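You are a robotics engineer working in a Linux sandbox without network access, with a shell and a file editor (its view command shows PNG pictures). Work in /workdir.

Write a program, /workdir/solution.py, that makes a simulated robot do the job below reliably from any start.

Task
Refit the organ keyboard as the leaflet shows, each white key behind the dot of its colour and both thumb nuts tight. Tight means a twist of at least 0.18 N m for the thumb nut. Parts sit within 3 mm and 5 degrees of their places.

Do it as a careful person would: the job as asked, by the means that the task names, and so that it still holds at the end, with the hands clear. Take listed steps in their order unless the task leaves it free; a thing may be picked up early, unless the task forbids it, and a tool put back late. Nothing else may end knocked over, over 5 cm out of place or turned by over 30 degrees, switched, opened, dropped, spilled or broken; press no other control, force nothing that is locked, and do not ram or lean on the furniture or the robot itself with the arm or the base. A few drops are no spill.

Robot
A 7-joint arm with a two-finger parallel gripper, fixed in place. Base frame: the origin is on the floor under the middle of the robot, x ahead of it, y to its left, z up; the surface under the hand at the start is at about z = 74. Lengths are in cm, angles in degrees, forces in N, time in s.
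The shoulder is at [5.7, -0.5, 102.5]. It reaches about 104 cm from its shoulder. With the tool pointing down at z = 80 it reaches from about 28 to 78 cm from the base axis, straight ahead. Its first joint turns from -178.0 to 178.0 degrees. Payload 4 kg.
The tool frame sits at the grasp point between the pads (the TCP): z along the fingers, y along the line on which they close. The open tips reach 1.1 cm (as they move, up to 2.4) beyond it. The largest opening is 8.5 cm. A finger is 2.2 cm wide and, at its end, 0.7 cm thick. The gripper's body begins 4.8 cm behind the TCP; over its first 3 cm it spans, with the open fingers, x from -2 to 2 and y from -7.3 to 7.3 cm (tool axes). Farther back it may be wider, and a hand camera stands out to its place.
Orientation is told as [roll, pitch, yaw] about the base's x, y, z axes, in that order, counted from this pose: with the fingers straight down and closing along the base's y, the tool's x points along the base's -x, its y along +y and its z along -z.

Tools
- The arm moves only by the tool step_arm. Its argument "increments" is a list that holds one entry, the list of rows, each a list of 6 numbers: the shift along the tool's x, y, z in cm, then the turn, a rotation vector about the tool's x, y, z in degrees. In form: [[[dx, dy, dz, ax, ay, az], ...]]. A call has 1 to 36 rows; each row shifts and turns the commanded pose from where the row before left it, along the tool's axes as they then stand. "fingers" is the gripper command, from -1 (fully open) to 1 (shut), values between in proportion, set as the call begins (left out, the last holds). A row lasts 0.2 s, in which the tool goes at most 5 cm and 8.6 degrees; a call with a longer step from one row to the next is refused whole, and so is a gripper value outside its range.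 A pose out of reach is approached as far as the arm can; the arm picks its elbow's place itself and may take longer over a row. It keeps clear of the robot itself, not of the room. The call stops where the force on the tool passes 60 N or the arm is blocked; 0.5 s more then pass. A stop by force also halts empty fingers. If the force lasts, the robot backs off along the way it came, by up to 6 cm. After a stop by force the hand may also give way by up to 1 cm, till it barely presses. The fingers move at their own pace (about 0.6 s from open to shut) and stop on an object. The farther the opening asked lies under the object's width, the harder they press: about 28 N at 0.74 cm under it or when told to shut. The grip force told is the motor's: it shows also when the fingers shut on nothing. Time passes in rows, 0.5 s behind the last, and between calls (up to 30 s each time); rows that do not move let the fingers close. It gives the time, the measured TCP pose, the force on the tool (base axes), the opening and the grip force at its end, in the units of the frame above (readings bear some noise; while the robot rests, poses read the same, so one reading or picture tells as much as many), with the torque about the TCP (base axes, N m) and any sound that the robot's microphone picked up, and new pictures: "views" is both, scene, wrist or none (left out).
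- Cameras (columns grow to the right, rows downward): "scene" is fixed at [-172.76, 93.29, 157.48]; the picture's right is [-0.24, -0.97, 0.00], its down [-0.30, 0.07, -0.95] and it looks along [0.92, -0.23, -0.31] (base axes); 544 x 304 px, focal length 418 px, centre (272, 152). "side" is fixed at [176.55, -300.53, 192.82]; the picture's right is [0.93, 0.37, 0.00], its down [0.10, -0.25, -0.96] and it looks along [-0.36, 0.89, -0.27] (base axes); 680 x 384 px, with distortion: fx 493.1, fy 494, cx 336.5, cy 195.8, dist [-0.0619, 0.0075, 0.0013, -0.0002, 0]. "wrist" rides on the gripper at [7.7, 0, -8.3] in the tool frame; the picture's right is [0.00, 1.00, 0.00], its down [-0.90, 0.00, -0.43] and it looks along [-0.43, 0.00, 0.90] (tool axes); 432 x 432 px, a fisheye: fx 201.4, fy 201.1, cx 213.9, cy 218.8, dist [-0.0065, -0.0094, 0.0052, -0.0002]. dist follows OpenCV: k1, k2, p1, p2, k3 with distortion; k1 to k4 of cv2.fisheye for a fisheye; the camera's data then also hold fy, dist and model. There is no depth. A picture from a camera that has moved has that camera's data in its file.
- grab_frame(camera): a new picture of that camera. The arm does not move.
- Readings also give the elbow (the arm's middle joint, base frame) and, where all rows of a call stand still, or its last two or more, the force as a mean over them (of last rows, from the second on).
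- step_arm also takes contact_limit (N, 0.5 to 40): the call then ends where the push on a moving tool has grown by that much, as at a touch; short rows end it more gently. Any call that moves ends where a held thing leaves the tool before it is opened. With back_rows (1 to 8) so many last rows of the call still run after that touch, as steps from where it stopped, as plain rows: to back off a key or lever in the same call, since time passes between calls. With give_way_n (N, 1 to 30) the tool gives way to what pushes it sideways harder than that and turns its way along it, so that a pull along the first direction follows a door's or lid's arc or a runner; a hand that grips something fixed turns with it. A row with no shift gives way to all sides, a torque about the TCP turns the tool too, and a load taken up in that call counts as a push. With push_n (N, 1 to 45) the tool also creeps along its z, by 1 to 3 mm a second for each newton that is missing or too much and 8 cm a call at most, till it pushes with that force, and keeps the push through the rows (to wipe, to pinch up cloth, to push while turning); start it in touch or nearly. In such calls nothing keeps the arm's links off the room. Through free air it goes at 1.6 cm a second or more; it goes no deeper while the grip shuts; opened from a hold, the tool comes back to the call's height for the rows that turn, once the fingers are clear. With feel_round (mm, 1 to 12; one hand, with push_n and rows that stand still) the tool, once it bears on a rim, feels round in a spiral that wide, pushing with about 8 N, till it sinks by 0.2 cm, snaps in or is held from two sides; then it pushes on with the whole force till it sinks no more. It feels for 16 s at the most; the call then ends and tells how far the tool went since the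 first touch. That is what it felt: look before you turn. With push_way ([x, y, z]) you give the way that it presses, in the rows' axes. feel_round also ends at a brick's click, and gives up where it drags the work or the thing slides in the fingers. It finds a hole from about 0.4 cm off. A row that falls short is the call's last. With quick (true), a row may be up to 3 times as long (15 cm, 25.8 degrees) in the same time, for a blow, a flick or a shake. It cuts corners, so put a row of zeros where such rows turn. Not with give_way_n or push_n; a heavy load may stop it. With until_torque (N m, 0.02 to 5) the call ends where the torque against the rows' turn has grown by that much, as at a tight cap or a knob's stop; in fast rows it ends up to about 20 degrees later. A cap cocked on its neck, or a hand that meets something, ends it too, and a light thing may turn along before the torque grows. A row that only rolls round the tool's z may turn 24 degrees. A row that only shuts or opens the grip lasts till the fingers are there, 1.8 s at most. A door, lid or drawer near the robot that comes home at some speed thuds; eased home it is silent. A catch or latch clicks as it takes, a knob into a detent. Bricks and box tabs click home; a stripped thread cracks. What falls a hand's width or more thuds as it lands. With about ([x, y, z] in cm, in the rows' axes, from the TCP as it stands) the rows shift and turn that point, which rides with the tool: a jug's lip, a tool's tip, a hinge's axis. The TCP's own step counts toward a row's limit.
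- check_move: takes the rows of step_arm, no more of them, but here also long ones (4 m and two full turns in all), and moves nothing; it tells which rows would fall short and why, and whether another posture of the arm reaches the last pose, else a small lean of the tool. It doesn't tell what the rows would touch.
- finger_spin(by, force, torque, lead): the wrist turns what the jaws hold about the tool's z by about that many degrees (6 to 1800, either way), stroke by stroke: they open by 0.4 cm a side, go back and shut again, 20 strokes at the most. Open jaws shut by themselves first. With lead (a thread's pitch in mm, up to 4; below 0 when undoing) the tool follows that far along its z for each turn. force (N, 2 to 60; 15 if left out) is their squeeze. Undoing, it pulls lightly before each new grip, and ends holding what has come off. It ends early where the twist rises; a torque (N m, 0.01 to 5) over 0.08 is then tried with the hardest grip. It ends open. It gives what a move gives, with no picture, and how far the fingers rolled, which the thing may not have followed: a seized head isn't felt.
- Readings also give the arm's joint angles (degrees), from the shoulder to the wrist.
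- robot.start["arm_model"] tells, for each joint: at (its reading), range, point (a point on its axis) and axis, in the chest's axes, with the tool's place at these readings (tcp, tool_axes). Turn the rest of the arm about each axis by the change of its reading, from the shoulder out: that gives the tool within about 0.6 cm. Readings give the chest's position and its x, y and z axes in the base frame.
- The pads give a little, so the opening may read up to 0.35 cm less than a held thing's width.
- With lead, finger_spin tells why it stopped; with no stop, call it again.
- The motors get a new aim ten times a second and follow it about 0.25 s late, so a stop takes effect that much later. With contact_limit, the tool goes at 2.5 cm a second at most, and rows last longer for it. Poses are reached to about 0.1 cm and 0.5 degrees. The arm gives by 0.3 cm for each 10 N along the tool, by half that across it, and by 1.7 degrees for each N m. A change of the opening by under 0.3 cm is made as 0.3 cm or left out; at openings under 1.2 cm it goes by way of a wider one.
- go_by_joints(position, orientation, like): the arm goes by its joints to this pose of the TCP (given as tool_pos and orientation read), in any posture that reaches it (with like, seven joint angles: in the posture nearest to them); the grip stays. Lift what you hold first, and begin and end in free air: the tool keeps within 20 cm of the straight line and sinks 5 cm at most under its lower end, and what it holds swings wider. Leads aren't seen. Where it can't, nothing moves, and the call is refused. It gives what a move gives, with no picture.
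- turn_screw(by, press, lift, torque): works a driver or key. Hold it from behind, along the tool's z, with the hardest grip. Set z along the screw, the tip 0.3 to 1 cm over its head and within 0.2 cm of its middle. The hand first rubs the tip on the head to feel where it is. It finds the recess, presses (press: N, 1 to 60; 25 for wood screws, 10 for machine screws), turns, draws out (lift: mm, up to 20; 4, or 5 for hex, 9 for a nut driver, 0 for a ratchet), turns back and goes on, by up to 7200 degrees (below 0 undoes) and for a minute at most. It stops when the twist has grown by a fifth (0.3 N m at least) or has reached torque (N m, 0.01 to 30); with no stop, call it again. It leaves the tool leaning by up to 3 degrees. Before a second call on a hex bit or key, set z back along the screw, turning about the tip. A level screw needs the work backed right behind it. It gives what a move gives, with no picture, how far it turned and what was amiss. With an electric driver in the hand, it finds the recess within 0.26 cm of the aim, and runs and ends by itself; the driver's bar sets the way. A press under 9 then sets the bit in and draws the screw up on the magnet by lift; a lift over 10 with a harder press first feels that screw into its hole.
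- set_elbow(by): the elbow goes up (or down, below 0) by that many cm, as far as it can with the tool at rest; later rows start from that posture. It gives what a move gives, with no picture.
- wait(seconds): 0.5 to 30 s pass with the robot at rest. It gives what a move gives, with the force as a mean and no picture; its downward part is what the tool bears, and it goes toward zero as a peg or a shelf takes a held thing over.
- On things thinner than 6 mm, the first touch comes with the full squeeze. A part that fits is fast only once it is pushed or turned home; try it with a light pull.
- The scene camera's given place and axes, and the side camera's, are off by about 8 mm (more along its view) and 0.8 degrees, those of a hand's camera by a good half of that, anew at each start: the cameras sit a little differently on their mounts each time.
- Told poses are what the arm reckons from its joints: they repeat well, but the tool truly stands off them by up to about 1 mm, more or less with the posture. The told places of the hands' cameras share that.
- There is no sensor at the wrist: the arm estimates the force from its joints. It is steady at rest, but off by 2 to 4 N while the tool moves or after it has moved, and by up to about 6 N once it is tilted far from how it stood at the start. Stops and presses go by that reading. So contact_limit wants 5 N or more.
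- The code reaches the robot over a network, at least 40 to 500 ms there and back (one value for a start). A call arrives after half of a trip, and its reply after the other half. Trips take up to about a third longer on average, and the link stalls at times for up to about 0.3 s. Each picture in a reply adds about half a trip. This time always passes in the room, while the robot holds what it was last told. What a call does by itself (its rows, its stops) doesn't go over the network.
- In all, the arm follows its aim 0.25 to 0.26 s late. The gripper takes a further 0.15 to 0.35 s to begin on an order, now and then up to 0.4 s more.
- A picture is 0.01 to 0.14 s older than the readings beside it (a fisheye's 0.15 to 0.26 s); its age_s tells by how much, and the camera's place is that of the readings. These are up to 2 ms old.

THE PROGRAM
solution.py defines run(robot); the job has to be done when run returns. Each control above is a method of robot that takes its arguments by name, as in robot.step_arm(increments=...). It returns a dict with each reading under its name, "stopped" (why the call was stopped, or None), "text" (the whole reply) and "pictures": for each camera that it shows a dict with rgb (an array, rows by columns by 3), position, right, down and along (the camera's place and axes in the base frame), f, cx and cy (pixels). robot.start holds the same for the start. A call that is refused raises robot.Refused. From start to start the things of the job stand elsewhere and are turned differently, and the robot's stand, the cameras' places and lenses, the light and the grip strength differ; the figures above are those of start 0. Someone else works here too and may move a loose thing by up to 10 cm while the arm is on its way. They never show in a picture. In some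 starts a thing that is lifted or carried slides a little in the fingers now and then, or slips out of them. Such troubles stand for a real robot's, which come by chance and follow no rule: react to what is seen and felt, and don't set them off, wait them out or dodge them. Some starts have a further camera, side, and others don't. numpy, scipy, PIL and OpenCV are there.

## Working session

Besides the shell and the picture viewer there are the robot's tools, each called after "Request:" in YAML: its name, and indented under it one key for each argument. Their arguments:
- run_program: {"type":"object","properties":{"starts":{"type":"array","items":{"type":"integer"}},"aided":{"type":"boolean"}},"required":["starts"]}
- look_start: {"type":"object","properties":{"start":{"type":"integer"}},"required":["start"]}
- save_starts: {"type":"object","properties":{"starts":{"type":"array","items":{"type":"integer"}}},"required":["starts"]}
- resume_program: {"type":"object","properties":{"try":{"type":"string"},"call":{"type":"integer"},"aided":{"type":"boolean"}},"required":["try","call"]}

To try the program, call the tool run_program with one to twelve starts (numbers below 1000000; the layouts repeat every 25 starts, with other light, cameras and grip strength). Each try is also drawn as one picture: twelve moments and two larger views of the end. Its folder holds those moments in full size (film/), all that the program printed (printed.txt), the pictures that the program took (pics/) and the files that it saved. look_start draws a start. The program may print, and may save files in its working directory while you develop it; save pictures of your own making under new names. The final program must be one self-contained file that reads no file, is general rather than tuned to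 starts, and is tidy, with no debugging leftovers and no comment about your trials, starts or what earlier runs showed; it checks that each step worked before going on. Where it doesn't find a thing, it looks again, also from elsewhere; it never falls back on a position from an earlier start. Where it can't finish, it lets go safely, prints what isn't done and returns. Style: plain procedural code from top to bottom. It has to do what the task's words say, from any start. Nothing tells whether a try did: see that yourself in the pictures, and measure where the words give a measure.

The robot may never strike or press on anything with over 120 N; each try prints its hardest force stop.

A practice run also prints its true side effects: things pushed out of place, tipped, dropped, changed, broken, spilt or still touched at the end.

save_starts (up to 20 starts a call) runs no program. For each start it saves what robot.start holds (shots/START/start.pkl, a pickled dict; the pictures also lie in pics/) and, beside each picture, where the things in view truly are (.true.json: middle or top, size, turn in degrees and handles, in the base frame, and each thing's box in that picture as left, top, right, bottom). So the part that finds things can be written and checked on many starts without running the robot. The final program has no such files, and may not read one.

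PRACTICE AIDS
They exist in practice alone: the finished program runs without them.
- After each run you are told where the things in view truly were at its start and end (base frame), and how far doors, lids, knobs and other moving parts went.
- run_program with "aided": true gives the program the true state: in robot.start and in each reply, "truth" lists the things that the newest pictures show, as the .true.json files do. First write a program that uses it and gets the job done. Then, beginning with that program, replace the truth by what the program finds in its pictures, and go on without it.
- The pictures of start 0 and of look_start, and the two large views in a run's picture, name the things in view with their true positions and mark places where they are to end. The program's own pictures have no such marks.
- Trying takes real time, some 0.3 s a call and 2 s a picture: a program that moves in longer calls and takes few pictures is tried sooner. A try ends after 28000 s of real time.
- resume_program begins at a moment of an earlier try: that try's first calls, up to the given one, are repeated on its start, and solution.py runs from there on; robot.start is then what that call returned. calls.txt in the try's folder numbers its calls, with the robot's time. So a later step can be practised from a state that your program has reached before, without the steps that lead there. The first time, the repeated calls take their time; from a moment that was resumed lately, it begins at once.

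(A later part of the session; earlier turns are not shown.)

```bash
cd /workdir && cat src/f_handle.py src/g_fit.py src/h_run.py dev/hook.py dev/lg.py dev/build.sh
```

```text
# ---------------------------------------------------------------- picking up and putting down

REACH, HAND_LENGTH = 68.5, 31.0                   # with the tool down; from the wrist to the TCP
CARRY = 10.5                                      # the TCP's height over the table on the way
IN_HAND = (0.1, 1.0, 0.3, 4.0, 0.4, 0.6)          # how well a held part's pose is known before it is fitted

# Where the fingertips hold a part, and its width there. Keys that go in beside a cheek or
# another key's shank leave no room for a finger; they are held by their top edge.
GRIPS = {name: (shank_x(i), -0.3, 0.75 if i in (0, 3, 7) else 0.55, SHANKS[i]) for i, name in enumerate(COLOURS)}
GRIPS.update(black=(0, -1.0, 0.95, 1.1), rail=(0, 0, 0.5, 1.6), nut=(0, 0, 0.6, 2.6))


def usual_hold(name):
    """A part's pose in the tool frame when it is held as intended."""
    return inverse(frame(*GRIPS[name][:3]) @ OVER_HEAD @ frame(z=-TIP))


def between_pads(name, held):
    """The nearest pose in the tool frame that the flat pads allow: slid or tipped between them."""
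    return usual_hold(name) @ twist(untwist(inverse(usual_hold(name)) @ held) * [0, 1, 1, 1, 0, 0])


def handy(name, pose):
    """The pose of a part that looks the same when turned, chosen for room round the fingers and an easy wrist."""
    others = [thing for thing in room["loose"] if gap_to(thing, pose[:3, 3]) > 0.3] + [("bed", room["bed"])]

    def merit(turned):
        roll = abs(polar(turned @ OVER_HEAD)[3])
        fingers = apply(turned, [[x, y, 0] for x in (-3.2, -2, 2, 3.2) for y in (-1.1, 1.1)])
        return min(min(gap_to(thing, fingers).min() for thing in others), 1.5) - abs(roll - 140) / 100 - (roll > 165)

    turns = {"rail": (0, 180), "nut": range(0, 360, 10)}.get(name, (0,))
    return max((pose @ frame(yaw=turn) for turn in turns), key=merit)


def grasp_pose(name, pose):
    """The tool's pose for gripping a part; it leans where the part lies beyond the reach of an upright hand."""
    tips = polar(pose @ frame(*GRIPS[name][:3]) @ OVER_HEAD)
    if tips[1] > 62:
        tips[3] = np.clip(tips[3], -172, 172)
    if tips[1] > REACH:
        tips[5] = -np.degrees(np.arcsin(min((tips[1] - REACH) / HAND_LENGTH, 0.55)))
        lean = np.sin(np.radians(-tips[5]))
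        low = lean * (abs(np.sin(np.radians(tips[3]))) * (GRIPS[name][3] / 2 + 1.4) + abs(np.cos(np.radians(tips[3]))) * 1.1)
        tips[2] = max(tips[2] - 0.3, room["table_z"] + 0.2 + low)
    return from_polar(*tips) @ frame(z=-TIP)


def forget(pose):
    room["loose"] = [thing for thing in room["loose"] if gap_to(thing, pose[:3, 3]) > 0.3]


def look_round(name, pose):
    """Look for a part round its last place, from two sides, and bring the list up to date."""
    forget(pose)
    set_fingers(8.5)
    found = []
    for roll in (90, -90):
        above = in_lane(np.r_[polar(pose)[:2], room["table_z"] + 20, roll, 0, 0])
        travel(from_polar(above[0] - 0.03 * roll, *above[1:]), CARRY)
        found += things_in(look(), room["table_z"], {name})
    for thing in sorted(found, key=lambda thing: -thing[2]):
        if all(gap_to(other, thing[1][:3, 3]) > 0.6 for other in room["loose"] + [("bed", room["bed"])]):
            room["loose"].append(thing)


def whereabouts(name):
    """Where a loose part of this kind was last seen; the table is searched again if none is listed."""
    for distance, roll in ((50, -90), (42, 90), (50, 135), (None, None)):
        listed = [thing for thing in room["loose"] if thing[0] == name]
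        if listed:
            return max(listed, key=lambda thing: thing[2])[1]
        if distance is not None:
            list_parts(sweep(min(distance, polar(room["bed"])[1]), roll))
    raise Trouble(f"no loose {name} part was found")


def measure_held(view, name, low=False):
    """Bring the held part's pose in the tool frame up to date; tells whether it is still between the fingers.

    A black key or a nut shows too little of its height, which is taken from the grasp instead.
    Of a black key that is `low` over its slot, only the knob can be followed.
    """
    if abs(arm["opening"] - GRIPS[name][3]) > 0.45:
        arm["held"] = None
        return False
    form, spread = FORMS[name], IN_HAND
    slips = [(0, 0), (0.7, 0), (-0.7, 0), (0, 6), (0, -6), (1.6, 0), (-1.6, 0), (0, 14), (0, -14)]
    if name == "black":
        form, spread = (BLACK_TOP, (0.02, 0.002, 0.002, 3, 0.05, 0.05)) if low else (BLACK, (0.1, 1.0, 0.002, 4, 0.1, 0.3))
        slips = [slip for slip in slips if slip[0] == 0 or not low]
    if name == "nut":
        spread, slips = (0.1, 1.0, 0.002, 0.01, 0.01, 0.01), slips[:3]
    best = (None, -1.0)
    for slide, tip in slips:
        start = view["tool"] @ between_pads(name, arm["held"]) @ twist([0, slide, 0, tip, 0, 0])
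        pose, _ = fit(view, form, start, spread, (), (7, 5, 3))
        start = view["tool"] @ between_pads(name, inverse(view["tool"]) @ pose)
        best = max(best, fit(view, form, start, spread, (), (3, 2, 1.5, 1.5)), key=lambda f: f[1])
        if best[1] > 0.75:
            break
    if best[1] > 0.5:
        arm["held"] = inverse(view["tool"]) @ best[0]
    arm["held_seen"] = best[1] > 0.5
    return True


def well_held(name):
    """Whether a part sits in the fingers closely enough to what was intended to be fitted."""
    if arm["held"] is None or not arm["held_seen"]:
        return False
    off = abs(untwist(inverse(usual_hold(name)) @ arm["held"]))
    return off[1] < (0.2 if name == "nut" else 1.2) and off[2] < 0.25 and off[3] < 5


def holding(pose):
    """The tool's pose that brings the held part to this pose."""
    return pose @ inverse(arm["held"])


def pick_up(name):
    """Grip a loose part and lift it; tells whether it came."""
    pose = handy(name, whereabouts(name))
    set_fingers(GRIPS[name][3] + 1.5)
    travel(raised(grasp_pose(name, pose), 7), CARRY)
    straighten_arm()
    for _ in range(3):
        move(raised(grasp_pose(name, pose), 2.8), contact_limit=8.0)
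        spread = np.array(ON_TABLE) * [1, 1, 0.2, 0.2, 0.2, 0.01 if name == "nut" else 1]
        seen, share = fit(look(), FORMS[name], pose, spread, (), (6, 4, 3, 2, 1.5))
        if share < 0.6:
            look_round(name, pose)
            return False
        shift, pose = np.linalg.norm(seen[:2, 3] - pose[:2, 3]), frame(*seen[:2, 3], room["table_z"], yaw_of(seen))
        if shift < 0.4:
            break
    move(raised(grasp_pose(name, pose), 2.0))
    move(grasp_pose(name, pose), pace=0.4, contact_limit=8.0)
    if arm["pose"][2, 3] > grasp_pose(name, pose)[2, 3] + 0.25:
        move(raised(arm["pose"], 4))
        return False
    set_fingers(0)
    arm["held"] = inverse(arm["pose"]) @ pose
    move(raised(arm["pose"], 3.0), pace=1.0)
    if not measure_held(look(), name):
        return False
    forget(pose)
    if name not in ("black", "nut"):
        room["spots"].append((name, pose))
    return True


def put_down(name):
    """Lay the held part on a free spot near the arm, to take it anew."""
    def merit(spot):
        rim = apply(spot, [[0, y, 0] for y in np.linspace(-1, 1, 9) * HALF_SIZES[name][1]])
        gap = min(gap_to(thing, rim).min() for thing in room["loose"] + [("bed", room["bed"])])
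        tool = polar(holding(spot))
        return (min(gap, 4) - np.linalg.norm(spot[:2, 3] - arm["pose"][:2, 3]) / 40 - max(tool[1] - 58, 0) / 3
                - abs(wrap(tool[3] - polar(arm["pose"])[3])) / 200)

    spots = [spot @ frame(0, y, 0, turn) for other, spot in room["spots"] for turn in (0, 180)
             for y in (-2, 0, 2) if HALF_SIZES[name][1] + abs(y) <= HALF_SIZES[other][1]]
    spot = max(spots, key=merit)
    travel(holding(raised(spot, 3.5)), CARRY)
    if measure_held(look(), name):
        move(holding(raised(spot, 1.0)), contact_limit=8.0)
        move(holding(raised(spot, -0.3)), pace=0.2, contact_limit=6.0)
        set_fingers(GRIPS[name][3] + 1.2)
        room["loose"].append((name, spot, 1.0))
    arm["held"] = None
    move(raised(arm["pose"], 4))
# ---------------------------------------------------------------- fitting the parts

WHITE_SEATS = [frame((i - 3.5) * PITCH, PIN_Y - WHITE_HOLE_Y, FELT_Z) for i in range(8)]
BLACK_SEATS = [frame(SLOTS[slot], PIN_Y - BLACK_HOLE_Y, FELT_Z) for slot in BLACK_SLOTS]
RAIL_SEAT = frame(0, PIN_Y, CHEEK_Z, 90)
NUT_SEATS = [frame(side * STUD_X, PIN_Y, CHEEK_Z + RAIL_HEIGHT) for side in (-1, 1)]
ALL_WHITE = frame(-PITCH, 0.6, FELT_Z + 3.4)      # a black key held here has only white keys behind it

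# Heights over the seat: where a part is lined up, down to where it is then lowered,
# and under which both its ends must be to show that it has caught its pins or studs.
HEIGHTS = dict(dict.fromkeys(COLOURS, (1.5, -0.15, 0.8)), black=(1.5, -0.15, 0.55), rail=(2.7, 1.7, 2.0), nut=(1.7, 0.3, 0.9))
NUDGES = [(0, 0), (0, 0), (0, 0.12), (0, -0.12), (0.1, 0), (-0.1, 0)]
THREAD = 1.0                                      # pitch in mm
TIGHT, LEAST_TIGHT = 0.26, 0.2                    # N m


def end_misses(name, pose, seat):
    """How far the two ends of a part lie from where a seat in the bed wants them, in the seat's axes."""
    ends = [[0, side * 0.9 * HALF_SIZES[name][1], 0] for side in (-1, 1)]
    return apply(inverse(room["bed"] @ seat) @ pose, ends) - ends


def easy_seat(name, seat):
    """The same seat, turned as the part allows, to keep the wrist off its limit."""
    def roll(turned):
        return polar(room["bed"] @ turned @ OVER_HEAD)[3]

    if name == "rail":
        return min((seat, seat @ frame(yaw=180)), key=lambda turned: abs(abs(roll(turned)) - 95))
    if name == "nut":
        return seat @ frame(yaw=np.clip(roll(seat), -150, 150) - roll(seat))
    return seat


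def line_up(name, place, tolerance, low=False):
    """Steer the held part by sight to a place over the bed; tells whether it is still well held."""
    for _ in range(4):
        move(holding(room["bed"] @ place), pace=0.8, contact_limit=10.0)
        view = look()
        if not measure_held(view, name, low) or not well_held(name):
            return False
        if not measure_bed(view, [(FORMS[name], view["tool"] @ arm["held"])]):
            find_bed()
            travel(holding(room["bed"] @ raised(place, 3)), CARRY)
        elif abs(end_misses(name, view["tool"] @ arm["held"], place)[:, :2]).max() < tolerance:
            break
    return True


def lower_in(name, seat):
    """Carry the held part to its seat and lower it; tells whether it has caught its pins or studs."""
    hover, lowest, caught = HEIGHTS[name]
    viewing = ALL_WHITE if name == "black" else raised(seat, hover + 1.5)
    travel(holding(room["bed"] @ raised(viewing, 1.0)), CARRY)
    if abs(arm["opening"] - GRIPS[name][3]) > 0.45:
        arm["held"] = None
        return False
    for attempt, nudge in enumerate(NUDGES):
        if attempt % 2 == 0:
            if not line_up(name, viewing, 0.3):
                return False
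            if name == "black":
                move(holding(room["bed"] @ raised(seat, 3.4)))
        aim = seat @ frame(*nudge)
        if not line_up(name, raised(aim, hover), 0.08, low=True):
            return False
        move(holding(room["bed"] @ raised(aim, lowest)), pace=0.12, contact_limit=8.0)
        view = look()
        if not measure_held(view, name, low=True):
            return False
        if arm["held_seen"] and end_misses(name, view["tool"] @ arm["held"], seat)[:, 2].max() < caught:
            return True
        move(raised(arm["pose"], 1.2 if attempt % 2 == 0 else 2.6), pace=0.6)
    return False


def seated(view, name, seat):
    """Whether a view shows a part lying in its seat."""
    others = [(FORMS[other], room["bed"] @ place) for other, place in room["fitted"] if place is not seat]
    form, spread = FORMS[name], (0.2, 0.3, 0.5, 3, 0.5, 1)
    if name == "black":
        form, spread = BLACK_TOP, (0.02, 0.02, 0.5, 3, 0.1, 0.1)
    if name == "nut":
        spread = (0.02, 0.02, 0.5, 0.01, 0.01, 0.01)
    pose, share = fit(view, form, room["bed"] @ seat, spread, others, (6, 4, 3, 2, 1.5))
    return share > 0.5 and abs(end_misses(name, pose, seat)).max() < 0.25


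def let_go(name, seat):
    """Open the fingers no more than there is room for, rise and look; tells whether the part lies in its seat."""
    if name == "rail":
        move(holding(room["bed"] @ raised(seat, -0.1)), pace=0.15, contact_limit=10.0)
    set_fingers(GRIPS[name][3] + 0.4)
    arm["held"] = None
    move(raised(arm["pose"], 2.0), pace=0.6)
    set_fingers(8.5)
    if name == "black":
        move(raised(arm["pose"], 2.0) @ frame(0, 6 * np.sign(seat[0, 3])))
    view = look()
    measure_bed(view, [(FORMS[name], room["bed"] @ seat)])
    return seated(view, name, seat)


def tighten(seat):
    """Spin a nut that stands on its stud down to the rail; tells whether it is down and tight."""
    arm["held"], top, tight = None, arm["pose"][2, 3], False
    for turn, torque in [(1080, TIGHT)] * 4 + [(180, (TIGHT + LEAST_TIGHT) / 2), (180, LEAST_TIGHT)]:
        stop = note(arm["robot"].finger_spin(by=turn, lead=THREAD, torque=torque))["stopped"] or ""
        tight = "torque asked" in stop and top - arm["pose"][2, 3] > 0.35
        if tight or "nothing" in stop:
            break
    set_fingers(5)
    move(raised(arm["pose"], 2.5), pace=0.8)
    view = look()
    measure_bed(view, [(NUT, room["bed"] @ seat)])
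    return tight and seated(view, "nut", seat)


def install(name, seat):
    """Fetch a part and fit it, again if it did not go in."""
    for _ in range(8):
        if not pick_up(name):
            continue
        turned = easy_seat(name, seat)
        if well_held(name) and lower_in(name, turned):
            if tighten(turned) if name == "nut" else let_go(name, turned):
                room["fitted"].append((name, seat))
                return
            raise Trouble(f"the {name} part did not stay in its seat")
        if arm["held"] is not None:
            put_down(name)
    raise Trouble(f"the {name} part could not be fitted")
# ---------------------------------------------------------------- the job

STEPS = (list(zip(COLOURS, WHITE_SEATS)) + [("black", seat) for seat in BLACK_SEATS]
         + [("rail", RAIL_SEAT)] + [("nut", seat) for seat in NUT_SEATS])


def inspect():
    """Look the keyboard over from above; returns the fitted parts that do not lie in their seats."""
    set_fingers(8.5)
    doubtful = list(room["fitted"])
    for x in (-4, 4):
        travel(room["bed"] @ frame(x, 3, 11) @ OVER_HEAD, 11)
        view = look()
        measure_bed(view)
        doubtful = [(name, seat) for name, seat in doubtful if not seated(view, name, seat)]
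    return doubtful


def run(robot):
    begin(robot)
    survey()
    for name, seat in STEPS[len(room["fitted"]):]:
        if name == "rail":
            print([n for n, _ in inspect()])
        install(name, seat)
    print([n for n, _ in inspect()])
    travel(raised(arm["pose"], 10), 20)


# ======== development hook
import pickle as _pk, time as _tm, traceback as _tb, sys as _sys
np.set_printoptions(suppress=True, precision=2, linewidth=200)
_log = []; _snaps = []; _n = [0]; _truth = {}; _out = open('trace.txt', 'w', buffering=1)
_note = note
def note(reply):
    r = _note(reply)
    chain = [f.name for f in _tb.extract_stack()[:-1] if f.name in globals() and f.name not in ('run', '_run', 'step', 'follow', 'note')]
    extra = [l for l in reply['text'].split('\n') if l.split(':')[0] not in reply and 'joints allow' not in l]
    pic = (reply.get('pictures') or {}).get('wrist')
    if pic is not None:
        _log.append(dict(call=_n[0], tag='/'.join(chain), opening=arm['opening'], correction=arm['correction'].copy(), table_z=room['table_z'],
                         pic={k: (cv2.imencode('.png', v)[1] if k == 'rgb' else v) for k, v in pic.items()}, fits=[], truth=reply.get('truth')))
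    if reply.get('truth'): _truth['now'] = reply['truth']
    print(f"  #{_n[0]} t={reply['clock']:.0f} {'/'.join(chain)}{' P%d' % (len(_log) - 1) if pic is not None else ''} p={arm['pose'][:3, 3]} pol={polar(arm['pose'])[[0,1,3,4,5]].round(0)} w={arm['opening']:.2f} F={arm['force']} j3,7={arm['joints'][2]:.0f},{arm['joints'][6]:.0f}",
          (reply['stopped'] or '')[:70], extra if extra and _n[0] else '', file=_out)
    _snaps.append(_pk.dumps((room, arm['correction'], arm.get('held'))))
    _n[0] += 1
    return r
def dbg(*a): print('>>', *a, file=_out)
_run = run
def run(robot):
    t = _tm.process_time()
    try:
        _run(robot)
    except Exception:
        print(_tb.format_exc())
    finally:
        print('cpu', _tm.process_time() - t)
        _pk.dump(_log, open('log.pkl', 'wb')); _pk.dump(_snaps, open('snaps.pkl', 'wb'))
def _wrap(fname, after):
    f = globals()[fname]
    def g(*a, **k):
        r = f(*a, **k); after(r, *a, **k); return r
    globals()[fname] = g
def _name(form): return ([k for k, v in FORMS.items() if v is form] + ['top'])[0]
_last = {}
def _fit(r, view, form, *a, **k):
    _last['fit'] = r
    if view is arm.get('view') and _log and _tb.extract_stack()[-3].name not in ('settle', 'white_at'):
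        n = _name(form); _log[-1]['fits'] = [f for f in _log[-1]['fits'] if f[0] != n or n in ('black', 'nut') and np.linalg.norm(f[1][:3, 3] - r[0][:3, 3]) > 2] + [(n, r[0])]
_wrap('fit', _fit)
_wrap('measure_held', lambda r, v, n, *a, **k: dbg('held', n, 'LOST' if not r else untwist(inverse(usual_hold(n)) @ arm['held']), arm.get('held_seen'), 'share %.2f' % _last['fit'][1]))
_wrap('measure_bed', lambda r, *a: dbg('bed', r, untwist(_last['fit'][0]), 'share %.2f' % _last['fit'][1]))
_wrap('end_misses', lambda r, n, *a: dbg('ends', n, r.ravel()))
_wrap('seated', lambda r, v, n, s: dbg('SEATED', n, r, 'share %.2f' % _last['fit'][1]))
_wrap('calibrate', lambda r: dbg('CAL', r, untwist(arm['correction']), room['table_z'], untwist(room['bed'])))
_wrap('list_parts', lambda r, v: dbg('PARTS', [(n, *np.round([*p[:2, 3], yaw_of(p), m], 1).tolist()) for n, p, m in room['loose']]))
_wrap('pick_up', lambda r, n: dbg('PICK', n, r))
_wrap('put_down', lambda r, n: dbg('PUT', n))
_wrap('look_round', lambda r, n, p: dbg('LOOKROUND', n, [(n, *np.round([*p[:2, 3], yaw_of(p), m], 1).tolist()) for k, p, m in room['loose'] if k == n]))
_wrap('lower_in', lambda r, n, s: dbg('LOWER', n, r))
if 'RESUME' in globals():
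    import base64 as _b64
    _n[0] = RESUME_CALL; _snaps += [None] * RESUME_CALL
    def survey():
        r, c, *h = _pk.loads(_b64.b64decode(RESUME)); arm['held'] = h[0] if h else None; room.update(r); arm['correction'] = c; look()
import sys;sys.path.insert(0,'dev')
from t1 import *
def load(run):
    L=pickle.load(open(f'/workdir/runs/{run}/log.pkl','rb'))
    for e in L: e['pic']['rgb']=cv2.imdecode(e['pic']['rgb'],1)
    return L
def V(e,cor=None): return make_view(e['pic'],e['opening'],e['correction'] if cor is None else cor)
def sheet(ims,cols,out='/tmp/a.png'):
    h=max(i.shape[0] for i in ims);w=max(i.shape[1] for i in ims)
    ims=[cv2.copyMakeBorder(i,0,h-i.shape[0],0,w-i.shape[1],0) for i in ims];ims+=[ims[0]*0]*(-len(ims)%cols)
    cv2.imwrite(out,np.vstack([np.hstack(ims[i:i+cols]) for i in range(0,len(ims),cols)])[...,::-1])
def label(im,t): cv2.putText(im,t,(4,14),0,.45,(255,255,0),1,cv2.LINE_AA);return im
def show(run,idx,sc=1,cols=4,crop=None):
    L=load(run);sheet([label(draw(V(L[i]),L[i]['fits'] and [(FORMS.get(n,BLACK_TOP),p,()) for n,p in L[i]['fits']] if sc>1 else [],sc,crop,False),f"P{i} #{L[i]['call']} {L[i]['tag'][-40:]}") for i in idx],cols)
if __name__=='__main__': show(sys.argv[1],eval(sys.argv[2]),**eval('dict(%s)'%(sys.argv[3] if len(sys.argv)>3 else '')))
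#!/bin/bash
# build.sh final | dev [extra.py]
cd /workdir
python3 - "$@" <<'P'
import sys,glob
parts=[open(f).read().strip('\n') for f in sorted(glob.glob('src/[a-z]_*.py'))]
s='\n\n\n'.join(parts)+'\n'
if sys.argv[1]!='final':
    for f in sys.argv[2:]: s+='\n\n'+open(f).read()
    import os,pickle,base64
    if os.environ.get('R'):
        run,call=os.environ['R'].split(':');sn=pickle.load(open(f'runs/{run}/snaps.pkl','rb'))
        s+='\nRESUME=%r\nRESUME_CALL=%s\n'%(base64.b64encode(sn[min(int(call)+1,len(sn)-1)]).decode(),call)
    s+=open('dev/hook.py').read()
compile(s,'s','exec');open('solution.py','w').write(s)
P
```

```bash
cd /workdir && grep -n -B14 "LOWER .* False" runs/021_start4/trace.txt | cut -c1-220
```

```text
131->> ends orange [ 0.03 -0.03  0.    0.1  -0.03 -0.09]
132-  #96 t=223 install/lower_in/line_up/move p=[36.97 44.19 80.82] pol=[ 55.  54. 167.   1.   2.] w=1.30 F=[-0.1 -2.2 -1.4] j3,7=-16,157  
133-  #97 t=224 install/lower_in/line_up/look P29 p=[36.94 44.2  80.83] pol=[ 55.  54. 167.   1.   2.] w=1.30 F=[-0.1 -2.3 -1.4] j3,7=-16,157  
134->> held orange [-0.01  0.09  0.08  2.18  0.04 -0.  ] True share 0.92
135->> bed True [ 40.46  39.53  74.    -0.03   0.02 -48.41] share 0.89
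136->> ends orange [ 0.07 -0.03 -0.01 -0.02 -0.03  0.02]
137-  #98 t=228 install/lower_in/move p=[36.89 44.23 79.79] pol=[ 55.  54. 167.   0.   2.] w=1.30 F=[ 1.1 -0.6 -0.3] j3,7=-16,156 stopped in row 15: the force on the tool changed by as much as was ask 
138-  #99 t=230 install/lower_in/look P30 p=[36.91 44.25 79.82] pol=[ 55.  54. 167.   0.   2.] w=1.30 F=[ 1.  -0.6 -0.4] j3,7=-16,156  
139->> held orange [-0.01  0.12  0.15  5.17  0.02  0.03] True share 0.96
140->> ends orange [ 0.01  0.05  0.08 -0.06  0.02  1.04]
141-  #100 t=232 install/lower_in/move p=[37.04 44.32 82.46] pol=[ 55.  54. 167.   0.   2.] w=1.30 F=[ 1.9 -0.5 -2.6] j3,7=-16,157  
142-  #101 t=234 install/lower_in/line_up/move p=[36.96 44.28 82.17] pol=[ 55.  54. 166.   1.   5.] w=1.30 F=[ 0.4 -0.3 -1.6] j3,7=-17,157  
143-  #102 t=235 install/lower_in/line_up/look P31 p=[36.94 44.29 82.23] pol=[ 55.  54. 166.   1.   5.] w=1.30 F=[ 0.4 -0.4 -1.5] j3,7=-17,157  
144->> held orange [-0.01  0.12  0.15  5.19 -0.09  0.05] True share 0.91
145:>> LOWER orange False
--
687-  #451 t=1036 install/pick_up/move p=[ 5.08 67.5  80.03] pol=[ 91.  68. 124.  -0.  -0.] w=2.59 F=[-0.5 -0.8 -1.3] j3,7=-18,116  
688-  #452 t=1038 install/pick_up/look P113 p=[ 5.13 67.51 80.03] pol=[ 91.  68. 124.  -0.  -0.] w=2.59 F=[-0.5 -0.6 -1.5] j3,7=-18,117  
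689-  #453 t=1040 install/pick_up/move p=[ 5.29 67.58 79.35] pol=[ 91.  68. 124.   0.  -0.] w=2.59 F=[ 0.6 -0.7 -2.3] j3,7=-18,117  
690-  #454 t=1042 install/pick_up/move p=[ 5.22 67.57 77.34] pol=[ 91.  68. 124.  -0.  -0.] w=2.59 F=[-0.2 -0.5 -2. ] j3,7=-18,116  
691-  #455 t=1045 install/pick_up/set_fingers p=[ 5.22 67.56 77.35] pol=[ 91.  68. 124.  -0.  -0.] w=1.12 F=[-0.3 -0.4 -1.8] j3,7=-18,116  
692-  #456 t=1047 install/pick_up/move p=[ 5.24 67.5  80.33] pol=[ 91.  68. 124.  -0.  -0.] w=1.12 F=[-1.7 -0.2 -1.4] j3,7=-19,117  
693-  #457 t=1048 install/pick_up/look P114 p=[ 5.21 67.48 80.36] pol=[ 91.  67. 124.  -0.  -0.] w=1.12 F=[-1.7 -0.3 -1.4] j3,7=-19,117  
694->> held black [-0.01 -0.03 -0.01 -0.69  0.01  0.03] True share 0.79
695->> PICK black True
696-  #458 t=1050 install/lower_in/travel/swing p=[ 5.15 67.51 84.53] pol=[ 91.  68. 124.  -0.   0.] w=1.12 F=[-0.5 -1.4 -2.4] j3,7=-19,117  
697-  #459 t=1054 install/lower_in/travel/swing p=[38.55 40.8  84.38] pol=[ 51.  52. 170.   0.   0.] w=1.04 F=[-1.  -0.1 -3. ] j3,7=-24,154  
698-  #460 t=1056 install/lower_in/line_up/move p=[38.6  40.96 83.22] pol=[ 51.  52. 170.  -0.  -1.] w=1.04 F=[-0.1 -0.8 -1.8] j3,7=-23,154  
699-  #461 t=1057 install/lower_in/line_up/look P115 p=[38.56 41.01 83.2 ] pol=[ 52.  52. 170.  -0.  -1.] w=1.04 F=[-0.1 -0.7 -1.7] j3,7=-23,154  
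700->> held black [ 0.03  0.6  -0.01 -8.01  0.03  0.48] True share 0.63
701:>> LOWER black False
```

```bash
cd /workdir && tail -30 runs/021_start4/trace.txt | cut -c1-220; echo; tail -22 runs/021_start6/trace.txt | cut -c1-300
```

```text
  #483 t=1101 install/lower_in/travel/swing p=[38.59 41.04 84.38] pol=[ 52.  52. 170.  -0.  -0.] w=1.12 F=[ 0.5 -0.3 -1.9] j3,7=-26,154  
  #484 t=1104 install/lower_in/line_up/move p=[38.64 41.04 83.37] pol=[ 52.  52. 170.   0.  -0.] w=1.12 F=[ 0.1 -1.5 -0.4] j3,7=-26,154  
  #485 t=1105 install/lower_in/line_up/look P119 p=[38.61 41.04 83.38] pol=[ 52.  52. 170.   0.  -0.] w=1.12 F=[ 0.1 -1.5 -0.4] j3,7=-26,154  
>> held black [-0.01  0.04 -0.11 -0.07  0.   -0.06] True share 0.79
>> bed True [ 40.48  39.51  73.99  -0.03   0.07 -48.38] share 0.95
>> ends black [-0.05  0.04  0.09 -0.11  0.04  0.07]
  #486 t=1107 install/lower_in/move p=[45.31 37.01 83.27] pol=[ 43.  54. 178.  -0.   0.] w=1.08 F=[ 1.2  1.6 -0.7] j3,7=-25,162  
  #487 t=1110 install/lower_in/line_up/move p=[45.42 37.17 81.35] pol=[ 43.  54. 178.  -0.   0.] w=1.08 F=[ 0.2 -0.3 -0.8] j3,7=-24,162  
  #488 t=1111 install/lower_in/line_up/look P120 p=[45.44 37.19 81.41] pol=[ 43.  54. 178.  -0.   0.] w=1.08 F=[ 0.2 -0.3 -0.8] j3,7=-24,162  
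>> held black [-0.    0.04 -0.11 -0.19 -0.    0.  ] True share 1.00
>> bed True [ 40.45  39.52  74.01  -0.01   0.05 -48.39] share 0.97
>> ends black [ 0.02  0.09  0.03  0.02  0.09 -0.01]
  #489 t=1113 install/lower_in/line_up/move p=[45.28 37.1  81.36] pol=[ 43.  54. 178.  -0.   0.] w=1.08 F=[-0.1 -1.3 -1.4] j3,7=-24,161  
  #490 t=1114 install/lower_in/line_up/look P121 p=[45.31 37.08 81.39] pol=[ 43.  54. 178.  -0.   0.] w=1.08 F=[ 0.  -1.1 -1.4] j3,7=-24,161  
>> held black [-0.    0.04 -0.11 -0.18 -0.    0.  ] True share 1.00
>> bed True [ 40.45  39.51  74.01   0.     0.01 -48.38] share 0.97
>> ends black [ 0.   -0.07  0.    0.   -0.07 -0.03]
  #491 t=1119 install/lower_in/move p=[45.39 37.09 80.06] pol=[ 43.  54. 178.   0.  -0.] w=1.08 F=[-0.4 -2.5  4.1] j3,7=-24,161  
  #492 t=1120 install/lower_in/look P122 p=[45.36 37.1  80.07] pol=[ 43.  54. 178.   0.  -0.] w=1.08 F=[-0.5 -2.7  4.1] j3,7=-24,161  
>> held black [-0.    0.04 -0.11  0.36 -0.    0.  ] True share 1.00
>> ends black [-0.02 -0.    0.12  0.05 -0.01  0.23]
>> LOWER black True
  #493 t=1124 install/let_go/set_fingers p=[45.35 37.09 80.09] pol=[ 43.  54. 178.   0.  -0.] w=1.51 F=[ 0.4 -1.8 -1. ] j3,7=-24,161  
  #494 t=1126 install/let_go/move p=[45.35 37.13 81.73] pol=[ 43.  54. 178.   0.  -0.] w=1.51 F=[ 0.1 -0.8 -1.1] j3,7=-25,161  
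  #495 t=1128 install/let_go/set_fingers p=[45.34 37.11 81.71] pol=[ 43.  54. 178.   0.  -0.] w=8.50 F=[ 0.1 -0.8 -1.1] j3,7=-25,161  
  #496 t=1130 install/let_go/move p=[41.39 41.57 83.78] pol=[ 50.  55. 172.   0.  -0.] w=8.50 F=[-1.6 -1.8 -1.1] j3,7=-25,156  
  #497 t=1132 install/let_go/look P123 p=[41.4  41.57 83.75] pol=[ 50.  55. 172.   0.  -0.] w=8.50 F=[-1.6 -1.9 -1.1] j3,7=-25,156  
>> bed True [ 40.46  39.53  73.99  -0.01   0.01 -48.39] share 0.95
>> ends black [-0.01  0.02 -0.13 -0.02 -0.    0.61]
>> SEATED black False share 0.88

>> bed True [ 45.59  37.37  74.01   0.04   0.09 -45.39] share 0.64
>> ends nut [-0.15 -0.09  0.1  -0.17 -0.09  0.11]
  #532 t=1024 install/lower_in/line_up/move p=[41.99 49.49 83.18] pol=[ 54.  61. 150.  -0.  -2.] w=2.44 F=[ 0.3 -0.4 -0.3] j3,7=-17,140  
  #533 t=1026 install/lower_in/line_up/look P125 p=[42.01 49.51 83.23] pol=[ 54.  61. 150.  -0.  -2.] w=2.44 F=[ 0.3 -0.3 -0.4] j3,7=-17,140  
>> held nut [-0.03  0.01  0.2  -1.81 -0.    0.  ] True share 0.86
>> bed True [ 45.6   37.33  73.99   0.09   0.04 -45.41] share 0.64
>> ends nut [-0.06 -0.03 -0.02 -0.06 -0.03 -0.02]
  #534 t=1029 install/lower_in/move p=[41.99 49.57 82.21] pol=[ 54.  61. 150.  -1.  -2.] w=2.40 F=[-2.2 -1.1  6.6] j3,7=-17,139  
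  #535 t=1030 install/lower_in/look P126 p=[41.98 49.59 82.19] pol=[ 54.  61. 150.  -1.  -2.] w=2.40 F=[-2.1 -1.1  6.7] j3,7=-17,139  
>> held nut [-0.03  0.    0.2  -1.81 -0.    0.  ] True share 0.85
>> ends nut [-0.13 -0.04  0.65 -0.13 -0.04  0.65]
>> LOWER nut True
  #536 t=1095 install/tighten p=[41.99 49.73 82.  ] pol=[  54.   61. -160.   -1.   -1.] w=3.60 F=[ 1.   0.4 -0.4] j3,7=32,-143  
  #537 t=1168 install/tighten p=[41.91 49.65 81.89] pol=[ 54.  61. 179.  -2.  -1.] w=3.60 F=[ 2.  -1.7 -0.8] j3,7=34,-163  
  #538 t=1203 install/tighten p=[41.8  49.57 81.88] pol=[ 54.  61. -38.  -2.  -2.] w=3.60 F=[ 1.4 -2.2  0.7] j3,7=0,-40 the twist at the wrist rose to the torque asked for 
  #539 t=1215 install/tighten p=[41.82 49.59 81.89] pol=[ 54.  61. -39.  -2.  -2.] w=3.60 F=[ 2.3 -1.7 -0.2] j3,7=0,-41 the twist at the wrist rose to the torque asked for 
  #540 t=1227 install/tighten p=[41.86 49.61 81.88] pol=[ 54.  61. -42.  -2.  -2.] w=3.60 F=[ 0.2 -1.7  0. ] j3,7=1,-43 the twist at the wrist rose to the torque asked for 
  #541 t=1238 install/tighten p=[41.85 49.61 81.88] pol=[ 54.  61. -44.  -2.  -2.] w=3.60 F=[ 0.8 -0.5 -0.3] j3,7=1,-44 the twist at the wrist rose to the torque asked for 
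  #542 t=1240 install/tighten/set_fingers p=[41.85 49.6  81.88] pol=[ 54.  61. -44.  -2.  -2.] w=5.00 F=[ 0.7 -0.4 -0.3] j3,7=1,-44  
  #543 t=1242 install/tighten/move p=[41.84 49.59 84.41] pol=[ 54.  61. -44.  -2.  -2.] w=5.00 F=[ 1.2  0.2 -1.2] j3,7=1,-44  
  #544 t=1243 install/tighten/look P127 p=[41.99 49.63 84.39] pol=[ 54.  61. -43.  -2.  -2.] w=5.00 F=[ 1.2  0.  -1.3] j3,7=1,-44  
>> bed False [ 45.46  37.41  74.09  -0.02  -0.01 -45.06] share 0.45
```

```bash
cd /workdir && python3 dev/lg.py 021_start4 "[114,115,122,123]" "sc=2,cols=2"; cp /tmp/a.png /tmp/a1.png; python3 dev/lg.py 021_start6 "[124,125,126,127]" "sc=2,cols=2"; cp /tmp/a.png /tmp/a2.png; grep -n -B8 "LOWER .* False" runs/021_start6/trace.txt | cut -c1-200
```

```text
450-  #306 t=600 install/lower_in/line_up/look P76 p=[43.82 39.01 83.38] pol=[ 46.  54. 179.   0.  -1.] w=1.08 F=[ 0.7 -0.1  0.2] j3,7=-54,145  
451->> held black [-0.05 -0.27 -0.04 -0.29 -0.    0.1 ] True share 0.85
452->> bed True [ 45.47  37.47  74.06  -0.04   0.05 -45.12] share 0.92
453->> ends black [ 0.05  0.09  0.06 -0.    0.08  0.16]
454-  #307 t=602 install/lower_in/move p=[44.03 42.32 83.24] pol=[ 48.  57. 176.  -0.  -0.] w=1.08 F=[ 1.  -1.7 -0.1] j3,7=-53,145  
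455-  #308 t=604 install/lower_in/line_up/move p=[44.01 42.22 81.33] pol=[ 48.  57. 177.   0.  -0.] w=1.08 F=[ 2.3  0.4 -0.4] j3,7=-52,144  
456-  #309 t=605 install/lower_in/line_up/look P77 p=[44.06 42.23 81.38] pol=[ 48.  57. 177.   0.  -0.] w=1.08 F=[ 2.3  0.3 -0.4] j3,7=-52,144  
457->> held black [-0.02 -0.27 -0.04  6.33 -0.01  0.01] True share 0.89
458:>> LOWER black False
--
640-  #438 t=848 install/lower_in/line_up/look P103 p=[43.58 38.95 83.35] pol=[ 46.  54. 179.  -0.   0.] w=1.12 F=[ 0.2 -0.1 -0.2] j3,7=-20,165  
641->> held black [-0.05  0.05 -0.06  0.85  0.    0.02] True share 0.86
642->> bed True [ 45.46  37.46  74.09  -0.01   0.07 -45.16] share 0.94
643->> ends black [-0.07  0.16 -0.08 -0.09  0.16  0.1 ]
644-  #439 t=850 install/lower_in/move p=[50.59 35.33 83.3 ] pol=[  38.   57. -173.    0.    1.] w=1.12 F=[ 1.3 -0.4  0.6] j3,7=-32,168  
645-  #440 t=852 install/lower_in/line_up/move p=[50.55 35.31 81.51] pol=[  38.   57. -174.    0.    1.] w=1.12 F=[ 0.4  0.7 -0.1] j3,7=-31,167  
646-  #441 t=853 install/lower_in/line_up/look P104 p=[50.59 35.32 81.51] pol=[  38.   57. -174.    0.    1.] w=1.12 F=[ 0.5  0.7 -0.1] j3,7=-31,167  
647->> held black [-0.02  0.05 -0.06  5.12 -0.01  0.01] True share 0.87
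648:>> LOWER black False
```

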